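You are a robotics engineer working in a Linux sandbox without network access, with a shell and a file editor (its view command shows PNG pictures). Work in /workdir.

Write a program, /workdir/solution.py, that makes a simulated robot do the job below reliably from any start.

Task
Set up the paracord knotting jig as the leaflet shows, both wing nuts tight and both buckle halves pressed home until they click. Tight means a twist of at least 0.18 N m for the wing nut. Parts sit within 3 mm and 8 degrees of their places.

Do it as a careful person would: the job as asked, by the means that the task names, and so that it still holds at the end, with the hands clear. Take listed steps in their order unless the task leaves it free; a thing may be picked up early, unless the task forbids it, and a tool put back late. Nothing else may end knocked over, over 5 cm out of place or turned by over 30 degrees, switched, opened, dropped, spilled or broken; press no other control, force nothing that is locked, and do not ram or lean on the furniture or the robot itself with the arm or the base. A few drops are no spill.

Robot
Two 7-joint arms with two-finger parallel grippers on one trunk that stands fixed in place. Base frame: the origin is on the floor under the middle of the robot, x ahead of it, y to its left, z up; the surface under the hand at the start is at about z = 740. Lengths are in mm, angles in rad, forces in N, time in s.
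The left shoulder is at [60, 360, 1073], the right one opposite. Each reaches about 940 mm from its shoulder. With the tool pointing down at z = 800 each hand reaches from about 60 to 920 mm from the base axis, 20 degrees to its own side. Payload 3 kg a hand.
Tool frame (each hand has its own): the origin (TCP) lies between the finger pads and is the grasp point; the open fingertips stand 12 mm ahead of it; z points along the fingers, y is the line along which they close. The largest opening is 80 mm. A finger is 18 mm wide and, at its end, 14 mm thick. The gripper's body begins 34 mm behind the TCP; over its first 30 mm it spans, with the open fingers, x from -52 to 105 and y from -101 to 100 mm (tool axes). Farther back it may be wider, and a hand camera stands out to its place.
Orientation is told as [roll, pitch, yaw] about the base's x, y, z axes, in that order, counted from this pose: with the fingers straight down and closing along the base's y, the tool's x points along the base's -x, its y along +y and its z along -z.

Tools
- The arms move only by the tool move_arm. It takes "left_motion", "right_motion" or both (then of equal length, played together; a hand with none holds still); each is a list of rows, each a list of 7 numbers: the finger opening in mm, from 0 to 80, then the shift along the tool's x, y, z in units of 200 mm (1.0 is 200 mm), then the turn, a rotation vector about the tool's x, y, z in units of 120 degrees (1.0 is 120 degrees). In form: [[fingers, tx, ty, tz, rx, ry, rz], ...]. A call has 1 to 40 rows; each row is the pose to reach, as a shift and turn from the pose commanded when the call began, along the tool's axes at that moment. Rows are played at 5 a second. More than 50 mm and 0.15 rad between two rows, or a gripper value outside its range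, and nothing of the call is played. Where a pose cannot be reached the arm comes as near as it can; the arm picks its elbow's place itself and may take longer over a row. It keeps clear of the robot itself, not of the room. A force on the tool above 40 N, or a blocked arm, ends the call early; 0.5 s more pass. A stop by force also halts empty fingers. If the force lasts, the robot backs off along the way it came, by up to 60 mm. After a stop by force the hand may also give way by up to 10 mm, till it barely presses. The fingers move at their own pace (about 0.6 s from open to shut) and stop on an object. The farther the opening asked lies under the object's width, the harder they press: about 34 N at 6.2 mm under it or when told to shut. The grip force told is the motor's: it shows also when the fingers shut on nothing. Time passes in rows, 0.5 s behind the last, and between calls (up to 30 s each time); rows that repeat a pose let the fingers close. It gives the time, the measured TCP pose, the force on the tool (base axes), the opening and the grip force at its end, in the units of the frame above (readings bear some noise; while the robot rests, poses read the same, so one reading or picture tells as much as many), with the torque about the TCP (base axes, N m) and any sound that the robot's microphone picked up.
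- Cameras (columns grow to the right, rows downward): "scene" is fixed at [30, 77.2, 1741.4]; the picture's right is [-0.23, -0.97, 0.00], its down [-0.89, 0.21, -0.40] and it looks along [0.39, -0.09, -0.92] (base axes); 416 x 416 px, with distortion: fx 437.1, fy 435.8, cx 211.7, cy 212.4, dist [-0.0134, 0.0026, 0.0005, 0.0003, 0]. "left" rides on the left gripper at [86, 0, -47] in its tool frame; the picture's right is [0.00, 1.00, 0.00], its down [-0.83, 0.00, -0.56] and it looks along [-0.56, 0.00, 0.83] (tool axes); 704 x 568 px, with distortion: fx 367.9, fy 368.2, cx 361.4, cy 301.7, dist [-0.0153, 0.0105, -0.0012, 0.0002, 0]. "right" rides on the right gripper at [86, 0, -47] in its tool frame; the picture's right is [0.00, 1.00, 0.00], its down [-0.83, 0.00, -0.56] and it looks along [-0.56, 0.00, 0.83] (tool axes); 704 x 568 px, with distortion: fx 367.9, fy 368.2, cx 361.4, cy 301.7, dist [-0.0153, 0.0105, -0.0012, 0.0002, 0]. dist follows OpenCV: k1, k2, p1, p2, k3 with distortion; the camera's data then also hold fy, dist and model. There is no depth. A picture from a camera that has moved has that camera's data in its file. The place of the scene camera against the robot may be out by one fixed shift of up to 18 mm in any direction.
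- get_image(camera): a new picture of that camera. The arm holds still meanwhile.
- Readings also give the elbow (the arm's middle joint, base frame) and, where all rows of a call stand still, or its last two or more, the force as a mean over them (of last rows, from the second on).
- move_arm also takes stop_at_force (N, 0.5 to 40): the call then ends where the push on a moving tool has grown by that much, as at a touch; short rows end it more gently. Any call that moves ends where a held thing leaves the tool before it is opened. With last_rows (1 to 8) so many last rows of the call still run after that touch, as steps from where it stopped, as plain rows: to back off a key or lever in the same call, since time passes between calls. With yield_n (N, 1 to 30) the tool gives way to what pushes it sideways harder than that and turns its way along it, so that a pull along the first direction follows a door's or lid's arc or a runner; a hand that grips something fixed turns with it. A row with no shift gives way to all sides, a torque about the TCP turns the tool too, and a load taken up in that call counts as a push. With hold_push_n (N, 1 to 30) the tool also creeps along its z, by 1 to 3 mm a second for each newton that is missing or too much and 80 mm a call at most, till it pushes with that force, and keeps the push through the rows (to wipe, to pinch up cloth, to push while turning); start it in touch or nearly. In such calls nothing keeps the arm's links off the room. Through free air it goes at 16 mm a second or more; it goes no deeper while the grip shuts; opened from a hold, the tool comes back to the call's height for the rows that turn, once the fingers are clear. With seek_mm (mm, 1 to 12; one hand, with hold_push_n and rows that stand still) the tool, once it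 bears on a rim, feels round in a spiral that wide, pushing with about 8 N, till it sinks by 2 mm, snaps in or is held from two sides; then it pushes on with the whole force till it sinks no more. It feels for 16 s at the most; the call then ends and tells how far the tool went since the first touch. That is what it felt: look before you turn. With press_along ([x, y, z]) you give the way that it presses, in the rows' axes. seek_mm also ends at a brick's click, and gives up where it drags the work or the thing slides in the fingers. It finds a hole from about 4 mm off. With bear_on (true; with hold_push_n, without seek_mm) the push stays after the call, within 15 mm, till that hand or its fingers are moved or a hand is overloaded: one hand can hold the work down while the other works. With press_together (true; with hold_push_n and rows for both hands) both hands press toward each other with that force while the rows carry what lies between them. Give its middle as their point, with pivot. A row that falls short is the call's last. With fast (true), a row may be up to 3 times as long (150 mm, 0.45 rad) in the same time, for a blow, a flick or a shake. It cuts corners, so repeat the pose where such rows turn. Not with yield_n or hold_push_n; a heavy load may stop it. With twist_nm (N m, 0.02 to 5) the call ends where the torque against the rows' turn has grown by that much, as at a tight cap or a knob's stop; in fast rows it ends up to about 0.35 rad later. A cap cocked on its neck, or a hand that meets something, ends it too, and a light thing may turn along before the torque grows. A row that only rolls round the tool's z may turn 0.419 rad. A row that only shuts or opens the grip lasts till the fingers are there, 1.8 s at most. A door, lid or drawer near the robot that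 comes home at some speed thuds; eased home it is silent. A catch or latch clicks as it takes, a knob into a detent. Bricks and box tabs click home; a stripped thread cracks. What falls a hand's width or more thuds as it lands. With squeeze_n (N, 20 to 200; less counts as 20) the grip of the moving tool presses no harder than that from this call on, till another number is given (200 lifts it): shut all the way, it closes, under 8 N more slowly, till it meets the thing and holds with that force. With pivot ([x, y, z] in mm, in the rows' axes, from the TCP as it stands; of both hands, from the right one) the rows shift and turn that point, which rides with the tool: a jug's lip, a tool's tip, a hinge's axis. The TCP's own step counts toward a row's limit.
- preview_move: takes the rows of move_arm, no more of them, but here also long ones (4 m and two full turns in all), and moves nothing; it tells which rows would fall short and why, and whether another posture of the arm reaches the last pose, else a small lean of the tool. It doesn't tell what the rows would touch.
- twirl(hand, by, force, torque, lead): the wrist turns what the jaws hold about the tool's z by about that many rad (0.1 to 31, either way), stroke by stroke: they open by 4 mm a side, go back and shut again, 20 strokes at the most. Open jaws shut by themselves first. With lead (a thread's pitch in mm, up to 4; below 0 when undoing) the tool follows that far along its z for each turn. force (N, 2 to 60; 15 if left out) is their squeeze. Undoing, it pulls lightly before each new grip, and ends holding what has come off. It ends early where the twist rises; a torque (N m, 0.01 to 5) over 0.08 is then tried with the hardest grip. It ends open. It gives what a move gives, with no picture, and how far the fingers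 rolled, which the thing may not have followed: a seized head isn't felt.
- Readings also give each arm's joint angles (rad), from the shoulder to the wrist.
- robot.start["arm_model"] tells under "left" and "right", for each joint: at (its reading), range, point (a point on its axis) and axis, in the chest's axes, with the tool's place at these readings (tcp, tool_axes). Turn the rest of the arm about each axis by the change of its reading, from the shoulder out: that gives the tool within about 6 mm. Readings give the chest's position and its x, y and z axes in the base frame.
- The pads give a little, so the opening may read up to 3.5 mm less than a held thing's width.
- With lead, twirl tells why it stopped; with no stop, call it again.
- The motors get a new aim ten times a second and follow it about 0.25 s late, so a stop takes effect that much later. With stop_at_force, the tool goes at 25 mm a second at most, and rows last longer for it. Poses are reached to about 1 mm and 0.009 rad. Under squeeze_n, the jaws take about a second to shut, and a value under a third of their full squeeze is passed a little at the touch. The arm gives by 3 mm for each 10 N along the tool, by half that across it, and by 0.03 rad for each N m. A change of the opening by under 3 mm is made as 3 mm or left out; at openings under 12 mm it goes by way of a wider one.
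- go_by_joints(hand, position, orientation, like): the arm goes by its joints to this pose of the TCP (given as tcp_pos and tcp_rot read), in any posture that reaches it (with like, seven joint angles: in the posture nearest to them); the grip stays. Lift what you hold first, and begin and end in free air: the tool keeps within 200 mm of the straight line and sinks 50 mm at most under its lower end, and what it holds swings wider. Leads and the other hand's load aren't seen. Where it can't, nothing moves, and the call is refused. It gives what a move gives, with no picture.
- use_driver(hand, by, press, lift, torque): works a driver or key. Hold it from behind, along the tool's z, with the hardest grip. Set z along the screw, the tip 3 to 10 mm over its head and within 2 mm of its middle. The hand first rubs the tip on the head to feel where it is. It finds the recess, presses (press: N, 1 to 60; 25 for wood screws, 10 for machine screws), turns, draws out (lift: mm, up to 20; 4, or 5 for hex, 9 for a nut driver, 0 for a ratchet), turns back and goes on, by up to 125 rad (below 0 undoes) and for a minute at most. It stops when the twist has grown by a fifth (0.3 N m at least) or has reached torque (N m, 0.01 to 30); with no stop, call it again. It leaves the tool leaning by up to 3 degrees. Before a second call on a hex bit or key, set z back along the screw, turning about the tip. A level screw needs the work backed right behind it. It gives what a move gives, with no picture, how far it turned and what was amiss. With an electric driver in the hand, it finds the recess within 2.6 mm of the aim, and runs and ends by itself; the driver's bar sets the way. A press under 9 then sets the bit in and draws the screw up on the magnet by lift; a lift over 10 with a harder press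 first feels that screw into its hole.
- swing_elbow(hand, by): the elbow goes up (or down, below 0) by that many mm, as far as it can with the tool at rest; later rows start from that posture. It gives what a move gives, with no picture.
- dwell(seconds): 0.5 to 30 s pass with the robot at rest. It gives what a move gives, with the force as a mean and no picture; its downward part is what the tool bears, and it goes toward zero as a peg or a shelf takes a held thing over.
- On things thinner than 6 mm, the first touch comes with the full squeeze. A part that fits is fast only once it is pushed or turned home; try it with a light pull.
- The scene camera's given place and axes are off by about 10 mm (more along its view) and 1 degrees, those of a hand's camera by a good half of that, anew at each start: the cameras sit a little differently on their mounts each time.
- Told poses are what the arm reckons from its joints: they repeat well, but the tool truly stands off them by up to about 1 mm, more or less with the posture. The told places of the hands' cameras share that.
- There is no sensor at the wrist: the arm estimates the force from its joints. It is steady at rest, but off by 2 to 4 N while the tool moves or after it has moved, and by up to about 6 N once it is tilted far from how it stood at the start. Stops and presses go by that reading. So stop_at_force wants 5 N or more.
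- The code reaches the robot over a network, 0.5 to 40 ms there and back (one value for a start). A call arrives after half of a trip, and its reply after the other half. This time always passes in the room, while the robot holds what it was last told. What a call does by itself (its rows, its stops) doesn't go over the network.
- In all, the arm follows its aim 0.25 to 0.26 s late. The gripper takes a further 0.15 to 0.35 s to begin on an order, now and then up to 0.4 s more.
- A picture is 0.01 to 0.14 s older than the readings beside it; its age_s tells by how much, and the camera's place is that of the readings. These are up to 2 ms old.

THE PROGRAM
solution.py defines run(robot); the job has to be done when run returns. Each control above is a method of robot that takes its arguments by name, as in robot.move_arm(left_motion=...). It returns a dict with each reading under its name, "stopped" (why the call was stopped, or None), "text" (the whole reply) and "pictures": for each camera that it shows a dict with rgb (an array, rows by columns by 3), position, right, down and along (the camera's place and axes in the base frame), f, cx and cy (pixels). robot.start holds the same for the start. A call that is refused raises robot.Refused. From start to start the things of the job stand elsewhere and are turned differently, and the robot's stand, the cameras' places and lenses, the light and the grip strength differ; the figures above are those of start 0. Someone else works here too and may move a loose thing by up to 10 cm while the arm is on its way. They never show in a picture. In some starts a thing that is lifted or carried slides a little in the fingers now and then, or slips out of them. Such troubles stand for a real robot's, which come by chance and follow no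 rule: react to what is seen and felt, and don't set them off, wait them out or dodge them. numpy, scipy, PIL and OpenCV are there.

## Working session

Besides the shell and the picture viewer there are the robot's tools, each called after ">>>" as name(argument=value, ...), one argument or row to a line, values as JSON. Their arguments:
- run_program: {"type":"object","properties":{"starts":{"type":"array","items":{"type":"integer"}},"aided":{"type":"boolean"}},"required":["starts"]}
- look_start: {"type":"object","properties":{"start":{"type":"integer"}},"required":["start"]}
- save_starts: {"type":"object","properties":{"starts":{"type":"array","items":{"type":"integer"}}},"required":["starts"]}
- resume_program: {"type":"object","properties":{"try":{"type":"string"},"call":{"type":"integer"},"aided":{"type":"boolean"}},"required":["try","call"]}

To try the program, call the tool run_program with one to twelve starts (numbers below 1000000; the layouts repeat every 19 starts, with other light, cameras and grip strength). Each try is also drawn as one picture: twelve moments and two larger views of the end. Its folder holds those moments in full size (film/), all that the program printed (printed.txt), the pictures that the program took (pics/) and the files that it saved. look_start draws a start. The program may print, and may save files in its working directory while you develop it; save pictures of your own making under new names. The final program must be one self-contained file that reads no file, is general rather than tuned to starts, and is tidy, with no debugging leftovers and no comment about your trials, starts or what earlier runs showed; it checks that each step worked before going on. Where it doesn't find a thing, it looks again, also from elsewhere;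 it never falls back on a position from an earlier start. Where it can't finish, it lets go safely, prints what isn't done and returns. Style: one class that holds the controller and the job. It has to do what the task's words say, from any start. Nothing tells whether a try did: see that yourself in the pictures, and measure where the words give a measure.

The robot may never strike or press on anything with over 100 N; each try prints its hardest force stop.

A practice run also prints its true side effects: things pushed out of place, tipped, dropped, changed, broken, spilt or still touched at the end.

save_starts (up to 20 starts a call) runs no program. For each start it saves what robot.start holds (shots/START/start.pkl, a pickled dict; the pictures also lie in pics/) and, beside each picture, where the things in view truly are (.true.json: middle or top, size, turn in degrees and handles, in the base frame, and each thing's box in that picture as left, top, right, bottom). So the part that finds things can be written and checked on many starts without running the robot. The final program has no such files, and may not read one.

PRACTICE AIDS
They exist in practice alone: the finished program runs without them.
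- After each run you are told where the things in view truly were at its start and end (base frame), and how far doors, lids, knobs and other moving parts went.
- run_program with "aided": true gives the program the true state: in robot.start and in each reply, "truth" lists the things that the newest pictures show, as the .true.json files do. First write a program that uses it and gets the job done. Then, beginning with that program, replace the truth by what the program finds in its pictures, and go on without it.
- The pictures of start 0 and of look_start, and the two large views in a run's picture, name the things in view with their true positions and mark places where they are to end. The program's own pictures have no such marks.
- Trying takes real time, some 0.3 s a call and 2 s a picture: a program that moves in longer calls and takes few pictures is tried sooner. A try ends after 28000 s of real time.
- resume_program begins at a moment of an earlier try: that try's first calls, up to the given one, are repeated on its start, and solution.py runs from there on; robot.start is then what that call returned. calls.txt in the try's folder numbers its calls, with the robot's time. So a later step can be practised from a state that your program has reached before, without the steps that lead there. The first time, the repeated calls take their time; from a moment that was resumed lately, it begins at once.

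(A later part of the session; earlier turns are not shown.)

```bash
cd /workdir && cat src/a_geom.py src/b_shape.py src/c_view.py src/d_parts.py
```

```text
from functools import cache
from types import SimpleNamespace as Record

import cv2
import numpy as np
from scipy.spatial import ConvexHull
from scipy.spatial.transform import Rotation

# ---------------------------------------------------------------- poses (4 x 4, mm)

X, Y, Z = np.eye(3)
TOOL_DOWN = np.diag([-1.0, 1.0, -1.0])


def pose(position=(0, 0, 0), turn=(0, 0, 0)):
    """A pose from a position and a rotation vector or matrix."""
    turn = np.asarray(turn, float)
    result = np.eye(4)
    result[:3, :3] = turn if turn.ndim == 2 else Rotation.from_rotvec(turn).as_matrix()
    result[:3, 3] = position
    return result


def flat(x, y, z, yaw=0.0):
    return pose((x, y, z), Z * yaw)


def inverse(T):
    return pose(-T[:3, :3].T @ T[:3, 3], T[:3, :3].T)


def apply(T, points):
    return np.asarray(points, float) @ T[:3, :3].T + T[:3, 3]


def moved(T, shift):
    return pose(T[:3, 3] + shift, T[:3, :3])


def turn_of(T):
    return Rotation.from_matrix(T[:3, :3]).as_rotvec()


def yaw_of(T):
    return np.arctan2(T[1, 0], T[0, 0])


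def wrap(angle, period=2 * np.pi):
    return (angle + period / 2) % period - period / 2


def norm(v):
    return np.linalg.norm(v, axis=-1)


def unit(v):
    return v / np.maximum(norm(v), 1e-9)[..., None]


def tool_pose(position, yaw=0.0, lean=0.0):
    """The tool pointing down; a lean above 0 lowers its camera side."""
    return flat(*position, yaw) @ pose(turn=TOOL_DOWN) @ pose(turn=-Y * lean)


# ---------------------------------------------------------------- shapes: convex pieces and surface marks

def box(xs, ys, zs):
    return np.array([(x, y, z) for x in xs for y in ys for z in zs], float)


def circle(x, y, z, radius, count=24):
    a = np.arange(count) * 2 * np.pi / count
    return np.column_stack([x + radius * np.cos(a), y + radius * np.sin(a), np.full(count, z)])


def rectangle(x, y, z, length, width):
    return np.array([(x + i * length / 2, y + j * width / 2, z) for i, j in ((1, 1), (-1, 1), (-1, -1), (1, -1))])


def lathe(profile, x=0.0, y=0.0):
    """A convex body of revolution from (height, radius) pairs."""
    return np.vstack([circle(x, y, z, radius) for z, radius in profile])


def shape(pieces, marks=(), step=1.5):
    """Points along all edges, with the normals of the two faces that meet there.

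    Marks are closed outlines on level faces."""
    edges, planes = [], []
    for piece in pieces:
        hull = ConvexHull(piece)
        planes.append(np.unique(hull.equations.round(4), axis=0))
        normals = hull.equations[:, :3]
        for face, others in enumerate(hull.neighbors):
            for corner, other in enumerate(others):
                if other > face and normals[face] @ normals[other] < 0.9999:
                    edges.append((*piece[np.delete(hull.simplices[face], corner)], normals[face], normals[other], 0))
    for mark in marks:
        edges += [(a, b, Z, Z, 1) for a, b in zip(mark, np.roll(mark, 1, axis=0))]
    rows = []
    for a, b, first, second, is_mark in edges:
        length = norm(b - a)
        count = max(1, round(length / step))
        for t in (np.arange(count) + 0.5) / count:
            rows.append([*(a + t * (b - a)), *(b - a) / length, *first, *second, is_mark, length / count / step])
    rows = np.array(rows)
    sparse = rows[np.unique(np.floor(rows[:, :3] / 4), axis=0, return_index=True)[1], :3]
    return Record(sparse=np.vstack([sparse, *pieces]), points=rows[:, :3], along=rows[:, 3:6], first=rows[:, 6:9], second=rows[:, 9:12],
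                  mark=rows[:, 12] > 0, weight=rows[:, 13], crease=(rows[:, 6:9] * rows[:, 9:12]).sum(1) < 0.6,
                  planes=np.vstack(planes), starts=np.cumsum([0] + [len(p) for p in planes[:-1]]), pieces=pieces)


def only(body, chosen):
    """The same body with only the chosen edge points."""
    kept = {key: getattr(body, key)[chosen] for key in ("points", "along", "first", "second", "mark", "weight", "crease")}
    return Record(**{**vars(body), **kept})


def hidden(body, T, points, eye):
    """Which of the points the body at pose T hides from the eye."""
    back = inverse(T)
    near = apply(back, points) @ body.planes[:, :3].T + body.planes[:, 3] + 0.15
    far = body.planes[:, :3] @ apply(back, eye) + body.planes[:, 3] + 0.15
    with np.errstate(divide="ignore", invalid="ignore"):
        t = near / (near - far)
    enters = np.maximum.reduceat(np.where(near > 0, np.where(far > 0, 2.0, t), 0.0), body.starts, axis=1)
    leaves = np.minimum.reduceat(np.where((near <= 0) & (far > 0), t, 1.0), body.starts, axis=1)
    return (enters < leaves).any(1)


# ---------------------------------------------------------------- pictures and edge fitting

def told_pose(picture):
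    u, _, v = np.linalg.svd(np.column_stack([picture[key] for key in ("right", "down", "along")]))
    return pose(picture["position"], u @ v)


def make_view(picture, told, mount=np.eye(4)):
    """A picture freed of distortion, with its camera's pose; mount corrects the told pose."""
    rgb = np.asarray(picture["rgb"], np.float32)
    lens = np.array([[picture["f"], 0, picture["cx"]], [0, picture.get("fy", picture["f"]), picture["cy"]], [0, 0, 1]])
    maps = cv2.initUndistortRectifyMap(lens, np.array(picture.get("dist", [0.0] * 5)), None, lens, rgb.shape[1::-1], 5)
    image = cv2.remap(rgb, *maps, cv2.INTER_CUBIC, borderMode=cv2.BORDER_REPLICATE).clip(0, 255)
    return Record(image=image, told=told, camera=told @ mount, lens=lens, focal=lens.diagonal()[:2],
                  blockers=[], fields={})


def project(view, points):
    local = apply(inverse(view.camera), points)
    return local[..., :2] / np.maximum(local[..., 2:], 1.0) * view.focal + view.lens[:2, 2]


def sample(image, pixels):
    grid = np.asarray(pixels, np.float32).reshape(len(pixels), -1, 2)
    values = cv2.remap(image, grid, None, cv2.INTER_LINEAR, borderMode=cv2.BORDER_REPLICATE)
    return values.reshape(*np.shape(pixels)[:-1], -1)


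def in_sight(view, points, border=4):
    pixels = project(view, points)
    seen = (pixels > border).all(1) & (pixels < np.array(view.image.shape[1::-1]) - 1 - border).all(1)
    for body, T in view.blockers:
        if seen.any():
            seen[seen] = ~hidden(body, T, points[seen], view.camera[:3, 3])
    return seen


def outline(view, body, T):
    """The body's edge points that show in the view, or None; share is the part not cut off or covered."""
    eye = view.camera[:3, 3]
    sight = unit(apply(inverse(T), eye) - body.points)
    first, second = (body.first * sight).sum(1), (body.second * sight).sum(1)
    rim = (first > 0) != (second > 0)
    facing = np.minimum(first, second) > 0.12
    index = np.flatnonzero(rim | facing & (body.crease | body.mark))
    index = index[~hidden(body, T, apply(T, body.points[index]), eye)]
    points = apply(T, body.points[index])
    tangent = project(view, points + 0.5 * body.along[index] @ T[:3, :3].T) - project(view, points)
    length = 2 * norm(tangent) * norm(points - eye) / view.focal[0]
    weight = body.weight[index] * np.minimum(length, 1) * np.where(rim | body.mark, 1.0, 0.4)[index]
    seen = in_sight(view, points)
    if seen.sum() < 8:
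        return None
    tangent = unit(tangent[seen])
    return Record(points=points[seen], pixels=project(view, points[seen]), tangent=tangent, weight=weight[seen],
                  normal=tangent[:, ::-1] * [1, -1], share=weight[seen].sum() / weight.sum())


def stress_colour(values):
    """Changes of colour count more than changes of brightness, which shadows make too."""
    return 1.5 * values - values.mean(-1, keepdims=True)


def find_edges(view, line, reach):
    """For each outline point the offset (px) of the best edge along its normal, and that edge's strength."""
    steps = np.arange(-reach - 1.5, reach + 1.6, 0.5)
    spots = (line.pixels[:, None, None] + steps[:, None, None] * line.normal[:, None, None]
             + np.array([-1.0, 0.0, 1.0])[:, None] * line.tangent[:, None, None])
    profile = sample(view.image, spots).mean(2)
    slope = profile[:, 3:] + profile[:, 2:-1] - profile[:, 1:-2] - profile[:, :-3]
    strength = norm(stress_colour(slope / (profile.mean(1, keepdims=True) + 12))) / 2
    left, middle, right = strength[:, :-2], strength[:, 1:-1], strength[:, 2:]
    at = (steps[2:-3] + steps[3:-2]) / 2
    peaks = np.where((middle >= left) & (middle > right), middle, 0.0)
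    best = np.argmax(peaks / (peaks + 0.25) * np.exp(-0.5 * (at / reach) ** 2), axis=1)
    a, b, c, peak = (v[np.arange(len(best)), best] for v in (left, middle, right, peaks))
    return at[best] + np.clip(0.25 * (a - c) / np.minimum(a - 2 * b + c, -1e-6), -0.25, 0.25), peak


def pixel_rates(view, line, T):
    """How far each outline point moves along its normal (px) per mm and rad of the frame T."""
    local = apply(inverse(view.camera), line.points)
    scaled = line.normal * view.focal / local[:, 2:]
    push = np.column_stack([scaled, -(scaled * local[:, :2]).sum(1) / local[:, 2]]) @ view.camera[:3, :3].T
    return np.hstack([push @ T[:3, :3], np.cross(line.points - T[:3, 3], push) @ T[:3, :3]])


def edge_trust(offset, strength, reach):
    return strength ** 2 / (strength ** 2 + 0.12 ** 2) / (1 + (offset / (0.3 * reach)) ** 2)


def support(view, body, T):
    """The part of the outline that lies on edges of the picture, and the part that is in sight."""
    line = outline(view, body, T)
    if line is None:
        return 0.0, 0.0
    offset, strength = find_edges(view, line, 2)
    hits = strength ** 2 / (strength ** 2 + 0.1 ** 2) * np.exp(-0.5 * (offset / 0.8) ** 2)
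    return np.average(hits, weights=line.weight), line.share


def refine(views, body, T, frame, slack, reaches=(4, 3, 2, 1.5, 1.5)):
    """Fit the pose to the edges. It may shift and turn in the given frame by about slack (3 mm, 3 rad)."""
    slack, state = np.asarray(slack, float), np.zeros(6)
    held = inverse(frame) @ T
    for reach in reaches:
        now = frame @ pose(state[:3], state[3:])
        found = [(v, line) for v in views if (line := outline(v, body, now @ held))]
        if not found:
            break
        rates = np.vstack([pixel_rates(v, line, now) for v, line in found]) * slack
        offset, strength = np.hstack([find_edges(v, line, reach) for v, line in found])
        weight = np.hstack([line.weight for _, line in found])
        step, drift = np.zeros(6), state / np.maximum(slack, 1e-9)
        for width in (2.0, 1.3, 1.0):
            trust = weight * edge_trust(offset - rates @ step, strength, reach * width)
            step = np.linalg.solve(rates.T * trust @ rates + np.eye(6), rates.T @ (trust * offset) - drift)
        state += step * slack
    return frame @ pose(state[:3], state[3:]) @ held


def firmness(view, body, T):
    """How firmly the edges in the view hold the pose: the inverse of its covariance, in its own axes."""
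    line = outline(view, body, T)
    if line is None:
        return np.zeros((6, 6))
    rates = pixel_rates(view, line, T)
    return rates.T * (line.weight * edge_trust(*find_edges(view, line, 1.5), 1.5)) @ rates


def edge_field(view, blur):
    """Per pixel the three entries of the colour gradient's tensor."""
    if blur not in view.fields:
        smooth = stress_colour(np.log(cv2.GaussianBlur(view.image, (0, 0), blur) + 12))
        gx, gy = (cv2.Sobel(smooth, cv2.CV_32F, *d) * (0.25 * blur) for d in ((1, 0), (0, 1)))
        view.fields[blur] = np.dstack([(gx * gx).sum(2), (gx * gy).sum(2), (gy * gy).sum(2)])
    return view.fields[blur]


def sweep(view, body, poses, span, axes=(X, Y), blur=1.2):
    """Slide each pose by up to span along two axes; gives (score, pose) of its best place, best first."""
    results = []
    for T in poses:
        line = outline(view, body, T)
        if line is None:
            continue
        keep = slice(None, None, 1 + len(line.points) // 160)
        points, pixels, (nx, ny) = line.points[keep], line.pixels[keep], line.normal[keep].T[:, :, None]
        step = 1.3 * blur * norm(T[:3, 3] - view.camera[:3, 3]) / view.focal[0]
        ticks = np.arange(-int(span / step), int(span / step) + 1) * step
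        shifts = np.array([(a, b) for a in ticks for b in ticks])
        rates = np.stack([project(view, points + axis) - pixels for axis in axes], 1)
        xx, xy, yy = np.moveaxis(sample(edge_field(view, blur), pixels[:, None] + shifts @ rates), -1, 0)
        across = np.maximum(xx * nx * nx + 2 * xy * nx * ny + yy * ny * ny, 0)
        edge = np.maximum(np.sqrt(across) - np.sqrt(np.maximum(xx + yy - across, 0)), 0)
        scores = np.average(edge / (edge + 0.2), axis=0, weights=line.weight[keep])
        results.append((scores.max(), moved(T, shifts[scores.argmax()] @ np.array(axes))))
    return sorted(results, key=lambda r: -r[0])


# ---------------------------------------------------------------- the jig (origins on the parts' undersides, z up)

def both(half):
    return -half, half


TABLE = 740.0
STUDS = {"red": -175.0, "blue": 73.0}
STUD_Y, STUD_HEIGHT = -22.0, 44.0
PEG_HOLES, FID_HOLE, HOLE_Y = (-160.0, -105.0, -50.0, 5.0), 60.0, 38.0
POCKET_X, BOARD_HEIGHT = 150.0, 20.0
BOARD_HALF, RACK_HALF = np.array([200.0, 55.0]), np.array([105.0, 48.0])
ROD_PLACES = [(i * 14.5, j * 14.5) for i in (1, -1) for j in (1, -1)]

BOARD = shape(
    [box(both(200), both(55), (-BOARD_HEIGHT, 0))]
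    + [lathe([(0, 2.9), (43, 2.9)], x, STUD_Y) for x in STUDS.values()]
    + [lathe([(0, 2.9), (11, 2.9)], x, STUD_Y) for x in (STUDS["red"] + 30, STUDS["blue"] - 30)],
    [circle(x, HOLE_Y, 0, 4.2) for x in PEG_HOLES]
    + [circle(FID_HOLE, HOLE_Y, 0, 3.4), rectangle(-60, 14.1, 0, 260.2, 12.2), rectangle(POCKET_X, 0, 0, 57.2, 57.2)],
    step=2.5)

BENCH = shape([box(both(2000), both(2000), (-40, 0))], step=4000)
RACK = shape([box(both(105), both(48), (-BOARD_HEIGHT, 0))], step=2.5)
RACK_HOLES = {"rod": [(x, y) for x in (-75.5, -25, 25, 75.5) for y in both(24)], "fid": [(75, 20), (-75, -20)]}
LEAFLET = shape([apply(pose(turn=Y * 0.56), box((0, 3), both(212), (0, 300)))], step=4)


def prongs(x, zs):
    return [box((x - 2.1, x + 2.1), (y - 2, y + 2), zs) for y in (-8.7, 0, 8.7)]


def strap_loop(z):
    sides = [box(both(3.6), (sign * 11.7, sign * 14.8), (z, z + 6)) for sign in (1, -1)]
    return sides + [box(both(3), both(14.8), (z + 6, z + 10.6))]


def square_plate(half, height, hole, *more):
    return shape([box(both(half), both(half), (0, height))], [circle(*p, height, hole) for p in ROD_PLACES] + [*more])


END_BLOCK, MATE_X = box(both(43.9), both(19.9), (0, 26)), 33.0
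END_HOLES = [circle(x, 0, 26, 3.6) for x in (-28, 2)]
WING = [(6.5, 2.5), (15.0, 6.9), (17.7, 19.1), (12.0, 20.0), (6.5, 9.0)]
BODIES = {
    "red block": shape([END_BLOCK, box((27.9, 38.1), both(14.8), (26, 45.8))],
                       END_HOLES + [rectangle(MATE_X, 0, 45.8, 6.6, 23.4)]),
    "blue block": shape([END_BLOCK, box((27.9, 38.1), both(14.8), (26, 30)), *prongs(MATE_X, (30, 47.7))], END_HOLES),
    "collar": shape([lathe([(0, 10.05), (1, 11.05), (8.7, 11.05), (9.7, 10.05)])], [circle(0, 0, 9, 3.5)], 1.0),
    "wing nut": shape([lathe([(0, 7.4), (11, 7.4)])]
                      + [np.array([(x, sign * r, z) for r, z in WING for x in both(1.5)]) for sign in (1, -1)],
                      [circle(0, 0, 11, 3.2)], 1.0),
    "orange buckle": shape([box(both(5.2), both(14.8), (16.5, 26.2)), *prongs(0, (0, 16.5)), *strap_loop(26.2)], step=1.0),
    "purple buckle": shape([box(both(5.1), both(14.8), (0, 21.8)), *strap_loop(21.8)], step=1.0),
    "rod block": square_plate(28, 36, 5.45, circle(0, 0, 36, 6.05)),
    "ball": shape([lathe([(14.25 * (1 - np.cos(a)), 14.25 * np.sin(a) + 0.01) for a in np.linspace(0, np.pi, 13)])]),
    "rod": shape([lathe([(0, 3.2), (1.8, 5), (82.7, 5)]), lathe([(82.7, 3), (94, 3), (95.4, 1.85)])]),
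    "spacer": square_plate(25, 10, 3.75),
    "peg": shape([lathe([(0, 2.25), (1.6, 3.85), (15.2, 3.85)]), lathe([(15.2, 6.85), (17.8, 6.85), (22.3, 4.8)]),
                  lathe([(22.3, 4.8), (27.3, 4.8)]),
                  lathe([(27.3, 4.8), (30.5, 6.85), (38.6, 6.85), (40.7, 4.9)])], step=1.0),
    "fid": shape([lathe([(0, 1.5), (1.4, 2.9), (66, 2.9), (79.7, 0.85)])]),
}


def rest(body, turn, period, level=0.0, seat=0.0):
    """A way to lie: the part's pose over its middle on the ground, its extent and the turn that repeats it.

    Level is the height at which its colour shows best from above, seat how deep it stands in a rack's hole."""
    corners = apply(pose(turn=turn), np.vstack(body.pieces))
    low, high = corners.min(0), corners.max(0)
    volumes = np.array([ConvexHull(piece).volume for piece in body.pieces])
    core = np.vstack([0.55 * piece[::1 + len(piece) // 9] + 0.45 * piece.mean(0)
                      for piece, share in zip(body.pieces, volumes / volumes.max()) if share > 0.1])
    return Record(pose=pose([*-(low + high)[:2] / 2, -low[2] - seat], turn), size=high - low, period=period, seat=seat,
                  upright=not np.any(turn), rolled=abs(pose(turn=turn)[2, 1]) > 0.25,
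                  level=(level or 0.7 * (high - low)[2]) - seat, body=only(body, body.points[:, 2] >= seat - 0.1),
                  core=core[core[:, 2] >= seat])


def make_kind(name, count, tone, level, period, rolls=(), seat=0.0):
    """A kind of part. It may stand in a rack or on the ground, or lie on its side, rolled by one of these angles."""
    body = BODIES[name]
    standing = rest(body, Z * 0, period, level)
    lying = [rest(body, turn_of(pose(turn=Y * np.pi / 2) @ pose(turn=Z * roll)), 2 * np.pi) for roll in rolls]
    return Record(name=name, count=count, tone=tone, body=body, period=period, standing=standing, lying=[*lying, None][0],
                  rests=[rest(body, Z * 0, period, level, seat)] * (seat > 0) + [standing, *lying])


KINDS = {kind.name: kind for kind in [
    make_kind("red block", 1, "red", 22, 2 * np.pi),
    make_kind("blue block", 1, "blue", 22, 2 * np.pi),
    make_kind("collar", 2, "white", 8, 0),
    make_kind("wing nut", 2, "steel", 14, np.pi, [0, 0.17, -0.17, 0.34, -0.34]),
    make_kind("orange buckle", 1, "red", 32, np.pi, [0], 15),
    make_kind("purple buckle", 1, "purple", 27, np.pi, [0], 15),
    make_kind("rod block", 1, "dark wood", 30, np.pi / 2),
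    make_kind("ball", 1, "yellow", 17, 0),
    make_kind("rod", 4, "steel", 89, 0, [0], 15),
    make_kind("spacer", 1, "black", 8, np.pi / 2),
    make_kind("peg", 4, "yellow", 37, 0, [0], 15),
    make_kind("fid", 1, "green", 60, 0, [0], 15),
]}
SEARCH_ORDER = ["red block", "blue block", "rod block", "spacer", "ball", "collar", "orange buckle", "purple buckle",
                "peg", "fid", "rod", "wing nut"]  # the plainest first
```

```bash
cd /workdir && cat src/e_hand.py src/f_colour.py src/g_find.py; cat dev/build.py dev/x1.py dev/ed.py; ls dev
```

```text
# ---------------------------------------------------------------- the hand and its camera

def fingers(opening):
    """The finger ends as their own camera sees them, in the tool frame."""
    side = [(-7.7, -6.15), (9.0, -6.15), (9.0, 8.2), (7.0, 10.8), (-5.7, 10.8), (-7.7, 8.2)]
    pieces = []
    for sign in (1, -1):
        y = lambda *offsets: [sign * (opening / 2 + offset) for offset in offsets]
        pieces += [np.array([(x, at, z) for x, z in side for at in ys]) for ys in (y(-0.45, 9.1), y(9.1, 14.0))]
        pieces.append(np.vstack([box((-7.7, 9), y(7.9, 15.3), [-6.16]), box(both(10.5), y(15.2, 23.1), [-20.3])]))
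    return shape(pieces, step=1.0)


@cache
def finger_cover(opening):
    """What the fingers hide from a camera, with a little margin."""
    ys = [sign * (opening / 2 + np.array([-0.7, 15.0, 18.0, 36.0])) for sign in (1, -1)]
    return shape([np.vstack([box(both(9.8), y[:2], (-6.5, 11.5)), box(both(12), y[2:], [-36])]) for y in ys], step=50)


def twist_map(T, frame):
    """Turns a small motion, told in the frame's axes, into the same motion in T's axes."""
    D = inverse(T) @ frame
    R = D[:3, :3]
    return np.block([[R, np.cross(D[:3, 3], R.T).T], [np.zeros((3, 3)), R]])


def seat_camera(view):
    """The camera's rough seat on its mount, from where it sees the open fingers."""
    pads, bare = fingers(view.opening), Record(**{**vars(view), "blockers": [], "camera": view.told})
    right, down, _ = view.told[:3, :3].T
    sight = unit(view.tool[:3, 3] - view.told[:3, 3])
    tries = [moved(view.tool, sight * depth) for depth in np.arange(-24, 24.1, 1.2)]
    seats = [refine([bare], pads, T, T, [3] * 3 + [0.01] * 3, (5, 4, 3, 2, 1.5))
             for _, T in sweep(bare, pads, tries, 18, (right, down), 2.0)[:8]]
    seat = max(seats, key=lambda T: support(bare, pads, T)[0])
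    mount = inverse(view.told) @ view.tool @ inverse(seat) @ view.told
    view.camera = view.told @ mount
    return mount


def calibrate(views, board):
    """The camera's true seat on its mount and the board's pose, from views of the board and the open fingers."""
    pads, mount = fingers(views[0].opening), seat_camera(views[0])
    bare = [Record(**{**vars(view), "blockers": []}) for view in views]
    state, start = np.r_[mount[:3, 3], turn_of(mount), np.zeros(4)], board
    spread = np.array([9, 9, 9, 0.015, 0.015, 0.015, 9, 9, 2, 0.1])
    wobble = np.diag(np.array([0.3] * 3 + [0.001] * 3) ** 2)
    for round_, reaches in enumerate([(7, 5, 4, 3, 2), (4, 3, 2, 1.5), (2, 1.5, 1.5)]):
        normal = np.diag(spread ** -2.0)
        pull = -normal @ state
        for view, clear in zip(views, bare):
            view.camera = clear.camera = view.told @ mount
            guess = board if round_ else sweep(view, BOARD, [board], 14, blur=2.0)[0][1]
            for seen, body, T, begin in ((view, BOARD, board, guess), (clear, pads, view.tool, view.tool)):
                fit = refine([seen], body, begin, T, [3] * 3 + [0.02] * 3, reaches)
                trust = firmness(seen, body, fit) / 4
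                trust = np.linalg.solve(np.eye(6) + trust @ wobble * (1.0 if body is BOARD else 0.5), trust)
                gap = np.r_[(inverse(T) @ fit)[:3, 3], turn_of(inverse(T) @ fit)]
                rates = np.hstack([-twist_map(T, view.camera), np.eye(6)[:, [0, 1, 2, 5]] * (body is BOARD)])
                normal += rates.T @ trust @ rates
                pull += rates.T @ trust @ gap
        state = state + np.linalg.solve(normal, pull)
        mount, board = pose(state[:3], state[3:6]), start @ flat(*state[6:])
    for view in views:
        view.camera = view.told @ mount
    return mount, board


# ---------------------------------------------------------------- colours, as logarithms against the green mat

TONES = {  # ranges of brightness, red over green and blue over green
    "mat": [(-9, 9), (-0.25, 0.28), (-0.25, 0.2)],
    "red": [(-9, 9), (1.15, 9), (-9, 0.45)],
    "blue": [(-9, 9), (-9, 0.5), (0.45, 9)],
    "purple": [(-9, 9), (0.55, 9), (0.5, 9)],
    "yellow": [(-9, 9), (0.15, 1.2), (-9, -0.52)],
    "green": [(-9, 9), (-9, 0.15), (-9, -0.35)],
    "white": [(0.7, 9), (0.36, 0.76), (0.05, 0.42)],
    "steel": [(-0.3, 9), (0.36, 0.76), (0.05, 0.42)],
    "black": [(-9, 0.25), (0.33, 0.76), (0.08, 0.45)],
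    "light wood": [(0.4, 9), (0.6, 1.05), (-0.5, -0.08)],
    "dark wood": [(-9, 0.62), (0.7, 1.2), (-0.45, 0.12)],
}
DULL_TONES = ("white", "steel", "black", "dark wood")  # the room around the mat has these too


def mat_colour(image):
    """The mat's mean colour, or None where too little of it shows."""
    red, green, blue = np.moveaxis(image[::3, ::3], -1, 0)
    mat = (green > 1.3 * red) & (green > 1.1 * blue) & (green < 1.9 * blue) & (green > 25)
    return np.median(image[::3, ::3][mat], axis=0) if mat.mean() > 0.04 else None


def tone_mask(view, tone):
    if "log" not in view.fields:
        log = np.log((cv2.GaussianBlur(view.image, (0, 0), 0.8) + 2) / (view.mat + 2))
        view.fields["log"] = np.dstack([log.mean(2), log[..., 0] - log[..., 1], log[..., 2] - log[..., 1]])
    if tone not in view.fields:
        low, high = np.array(TONES[tone]).T
        view.fields[tone] = ((view.fields["log"] > low) & (view.fields["log"] < high)).all(2).astype(np.float32)
    return view.fields[tone]


# ---------------------------------------------------------------- finding things

def clear_mask(view):
    """Where nothing that is known blocks the view."""
    mask = np.ones(view.image.shape[:2], np.float32)
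    for body, T in view.blockers:
        for piece in body.pieces:
            pixels = project(view, apply(T, piece)).clip(-3000, 3000).astype(np.int32)
            cv2.fillConvexPoly(mask, cv2.convexHull(pixels), 0.0)
    mask[[0, -1]] = mask[:, [0, -1]] = 0
    return mask


def make_grid(low, high, step):
    xs, ys = (np.arange(a, b, step) for a, b in zip(low, high))
    return Record(places=np.dstack(np.meshgrid(xs, ys)), step=step, size=(len(xs), len(ys)))


def tone_map(views, tone, grid, z):
    """For each grid place at level z: the share of the views that show the tone there, and if any shows it."""
    votes, seen = np.zeros((2, *grid.size[::-1]), np.float32)
    for view in views:
        if view.fields.get("blockers") != len(view.blockers):
            view.fields.update(blockers=len(view.blockers), clear=clear_mask(view))
        back = inverse(view.camera)
        warp = view.lens @ np.column_stack([back[:3, :2] * grid.step, apply(back, [*grid.places[0, 0], z])])
        depth = apply(back, np.dstack([grid.places, np.full(votes.shape, z)]))[..., 2] if warp[2, :2].any() else 1
        shown, clear = (cv2.warpPerspective(mask, warp, grid.size, flags=cv2.INTER_LINEAR | cv2.WARP_INVERSE_MAP)
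                        for mask in (tone_mask(view, tone), view.fields["clear"]))
        votes += shown * clear * (depth > 0)
        seen += clear * (depth > 0)
    return votes / np.maximum(seen, 0.5), seen > 0.5


def inside(T, half, places):
    """Which places lie over the rectangle with this pose and half size."""
    return (abs((places[..., :2] - T[:2, 3]) @ T[:2, :2]) < half).all(-1)


def patch_scores(share, grid, size, band, yaw):
    """Weighs a turned rectangle against the two fullest of the four bands along its sides."""
    reach = int((norm(np.array(size)) / 2 + 1.5 * band) / grid.step) + 1
    places = np.dstack(np.meshgrid(*[np.arange(-reach, reach + 1) * grid.step] * 2))
    x, y = np.array(size) / 2
    zones = [((0, 0), (x, y))] + [((sign * (x + band), 0), (band / 2, y)) for sign in (1, -1)] \
        + [((0, sign * (y + band)), (x, band / 2)) for sign in (1, -1)]
    kernels = [inside(flat(0, 0, 0, yaw) @ flat(*middle, 0), half, places).astype(np.float32) for middle, half in zones]
    inner, *sides = (cv2.filter2D(share, -1, kernel / kernel.sum(), borderType=0) for kernel in kernels)
    return inner - np.sort(sides, axis=0)[2:].mean(0)


def find_patches(share, grid, size, band, yaws, count, allowed=1.0):
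    """The best places (score, x, y, yaw) for a rectangle of one tone, each at least its width from the others."""
    scores = np.array([patch_scores(share, grid, size, band, yaw) for yaw in yaws])
    best, found = scores.max(0) * allowed, []
    for _ in range(count):
        at = np.unravel_index(best.argmax(), best.shape)
        found.append((best[at], *grid.places[at], yaws[scores[:, at[0], at[1]].argmax()]))
        best[inside(flat(*found[-1][1:3], 0, found[-1][3]), np.maximum(size, 13) * 0.9, grid.places)] = 0
    return found


def find_mat(views, grid, z):
    """The pose and half size of the mat on the bench."""
    mat = cv2.morphologyEx((tone_map(views, "mat", grid, z)[0] > 0.6).astype(np.uint8), cv2.MORPH_OPEN, np.ones((3, 3)))
    _, labels, stats, _ = cv2.connectedComponentsWithStats(mat)
    large = 1 + np.flatnonzero(stats[1:, cv2.CC_STAT_AREA] > 0.1 * stats[1:, cv2.CC_STAT_AREA].max())
    middle, size, angle = cv2.minAreaRect(grid.places[np.isin(labels, large)].astype(np.float32))
    return flat(*middle, z, np.radians(angle)), np.array(size) / 2


def backing(views, body, T):
    """How well the edges of all views bear out the pose."""
    hits, shares = np.array([support(view, body, T) for view in views]).T
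    return (hits * shares).sum() / max(shares.sum(), 0.8)


def find_slabs(views, body, tone, grid, z, size):
    """The board or the racks: (backing, pose) of the likeliest places, best first."""
    share, seen = tone_map(views, tone, grid, z)
    share = np.where(seen, (share + 1 - tone_map(views, "mat", grid, z)[0]) / 2, 0.4).astype(np.float32)
    results = []
    for _, x, y, yaw in find_patches(share, grid, size, 14, np.arange(45) * np.pi / 45, 4):
        view = max(views, key=lambda v: support(v, body, flat(x, y, z, yaw))[1])
        fits = []
        for turn in (0, np.pi):
            tries = sweep(view, body, [flat(x, y, z, yaw + turn + d) for d in np.arange(-3, 4) * 0.02], 14, blur=1.5)
            fits += [refine(views, body, T, T, [4, 4, 0, 0, 0, 0.03]) for _, T in tries[:1]]
        results += sorted([(backing(views, body, T), T) for T in fits], key=lambda r: -r[0])[:1]
    return sorted(results, key=lambda r: -r[0])


def find_leaflet(views, board):
    """The leaflet's pose, from the part of the mat behind the board that its stand covers."""
    grid = make_grid(board[:2, 3] + (40, -400), board[:2, 3] + (300, 400), 3)
    covered = (tone_map(views, "mat", grid, TABLE)[0] < 0.1).astype(np.float32)
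    guesses = [flat(x, y, TABLE, yaw) @ pose((-50, 0, 0))
               for _, x, y, yaw in find_patches(covered, grid, (100, 424), 12, np.arange(-10, 11) * 0.02, 3)]
    fits = [refine(views, LEAFLET, T, T, [5, 8, 0, 0, 0, 0.02], (8, 6, 4, 3, 2)) for T in guesses]
    return max(fits, key=lambda T: backing(views, LEAFLET, T))


def likeness(views, kind, way, T):
    """How much the views show a part of this kind at this pose: by its edges and by its colour."""
    points, shown, seen = apply(T, way.core), 0.0, 0
    for view in views:
        visible = points[in_sight(view, points)]
        if len(visible):
            shown += sample(tone_mask(view, kind.tone), project(view, visible)).sum()
            seen += len(visible)
    return backing(views, way.body, T) * min(1.0, 0.3 + 2 * shown / max(seen, 1))


def lay(views, kind, way, x, y, z, yaws, span):
    """The best fit of a part that lies this way near the place."""
    poses = [flat(x, y, z, yaw) @ way.pose for yaw in yaws]
    shown = lambda view: in_sight(view, apply(poses[0], way.core)).mean()
    views = [view for view in views if shown(view) > 0.3]
    best = Record(kind=kind, score=0.0, pose=poses[0], way=way)
    for view in sorted(views, key=lambda v: norm(v.camera[:3, 3] - (x, y, z)) / shown(v) ** 2)[:2]:
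        for _, T in sweep(view, way.body, poses, span)[:2]:
            middle = pose(apply(T, way.core).mean(0))
            T = refine(views, way.body, T, middle, [3, 3, 0, 0, 0, 0.1 * (way.period > 0)], (3, 2, 1.5, 1.5))
            score = likeness(views, kind, way, T)
            if score > best.score:
                best.score, best.pose = score, T
    return best


def find_candidates(views, kind, way, grid, scene, region, count, thorough):
    """Fits of parts that lie this way in the region: on the table, on or in a rack, or on the board."""
    on_racks = np.any([inside(T, RACK_HALF, grid.places) for T in scene.racks], axis=0)
    on_board = inside(scene.board, BOARD_HALF, grid.places)
    top, spots = scene.board[2, 3], []
    counted = inside(scene.mat, scene.mat_half + 6, grid.places) | (kind.tone not in DULL_TONES)
    levels = [(top - BOARD_HEIGHT, ~on_racks & ~on_board), (top, on_racks | on_board & thorough)]
    for z, allowed in [(top, on_racks)] if way.seat else levels:
        share = tone_map(views, kind.tone, grid, z + way.level)[0] * counted
        yaws = np.arange(0, min(way.period, np.pi), np.pi / 12) if way.period else [0.0]
        if (share * allowed * region).any():
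            patches = find_patches(share, grid, way.size[:2] * 0.95, 8, yaws, count, allowed & region)
            spots += [(*patch, z) for patch in patches if patch[0] > 0.08]
    spots = [spot[1:] for spot in sorted(spots, reverse=True)[:count] if spot[0] > 0.3 * max(spots)[0] or thorough]
    holes = [apply(T, (*hole, 0)) for T in scene.racks for hole in RACK_HOLES.get(kind.name, []) if way.seat]
    spots += [(x, y, 0, z) for x, y, z in holes if region[norm(grid.places - (x, y)) < 3].any()]
    turns = np.arange(0, way.period, min(0.17, 7 / norm(way.size[:2]))) if way.period else np.zeros(1)
    return [lay(views, kind, way, x, y, z, yaw + turns, 6 + 0.14 * max(way.size[:2])) for x, y, yaw, z in spots]


def covers(body, T, places, margin):
    """Which places lie under the body, or within the margin of it."""
    sides = ConvexHull(apply(T, np.vstack(body.pieces))[:, :2]).equations
    return (places[..., :2] @ sides[:, :2].T + sides[:, 2]).max(-1) < margin


def find_parts(views, kind, count, grid, scene, region, others, thorough=False):
    """Up to count parts of one kind in the region that stand clear of the others."""
    for other in others:
        region = region & ~covers(other.kind.body, other.pose, grid.places, 3)
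    candidates, chosen = [], []
    for way in kind.rests:
        candidates += find_candidates(views, kind, way, grid, scene, region, count + 2 + 4 * thorough, thorough)
        chosen = []
        for part in sorted(candidates, key=lambda c: -c.score):
            core = apply(part.pose, part.way.core)
            taken = any(covers(other.kind.body, other.pose, core, 1).mean() > 0.3 for other in [*others, *chosen])
            if part.score > 0.36 and not taken:
                chosen.append(part)
        if kind.name == "rod" and len(chosen) >= count:
            break
    return chosen[:count]


"""build.py <experiment file|final> [checkpoint.pkl] [key=value ...]"""
import sys,glob,base64,re
src=''.join(open(f).read() for f in sorted(glob.glob('/workdir/src/[a-z]_*.py')))
if sys.argv[1]=='final':
    src=''.join(l for l in src.splitlines(True) if not l.strip().startswith('self.note(')).rstrip()+'\n'
else:
    cfg={}
    for a in sys.argv[2:]:
        if a.endswith('.pkl'): cfg['resume']=base64.b64encode(open(a,'rb').read()).decode()
        else: k,v=a.split('=',1); cfg[k]=eval(v)
    src+=f'\nCFG={cfg!r}\n'+open('/workdir/dev/harness.py').read()+open(sys.argv[1]).read()
compile(src,'solution.py','exec'); open('/workdir/solution.py','w').write(src); print(len(src.splitlines()),'lines')
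def experiment(j):
    if not CFG.get('resume'):
        t=time.time(); j.get_bearings(); j.say('stock',j.scene.board[:2,3].round(),j.scene.leaflet[:2,3].round(),len(j.scene.racks),' '.join(f'{p.kind.name[:3]}{p.score*100:.0f}' for p in j.loose),round(time.time()-t))
        j.checkpoint()
    for i in CFG['steps']:
        j.say('== step',i,STEPS[i].kind.name); j.do_step(STEPS[i]); j.checkpoint()
    for h in j.hands: j.park(h)
def edit(p,*pairs):
    p='/workdir/src/'+p+'.py' if '/' not in p else p
    s=open(p).read()
    for a,b in pairs:
        if isinstance(a,tuple): a=s[s.index(a[0]):s.index(a[1],s.index(a[0]))] if a[1] else s[s.index(a[0]):]
        assert s.count(a)==1,(s.count(a),a)
        s=s.replace(a,b)
    open(p,'w').write(s)
FP.pkl
P0.pkl
ba.py
base.py
build.py
c1.py
c2.py
c3.py
c4.py
c5.py
c6.py
cal0.pkl
cal19.pkl
ck.pkl
d1.py
e1.py
e2.py
e3.py
e4.py
e5.py
ed.py
f1.py
f2.py
harness.py
lib.py
m1.py
m10.py
m11.py
m2.py
m3.py
m4.py
m5.py
m6.py
m7.py
m8.py
m9.py
p1.py
p2.py
p3.py
racks.pkl
see.py
t1.py
t2.py
t3.py
t4.py
t5.py
t6.py
util.py
v
x1.py
x2.py
x3.py
x4.py
x5.py
```

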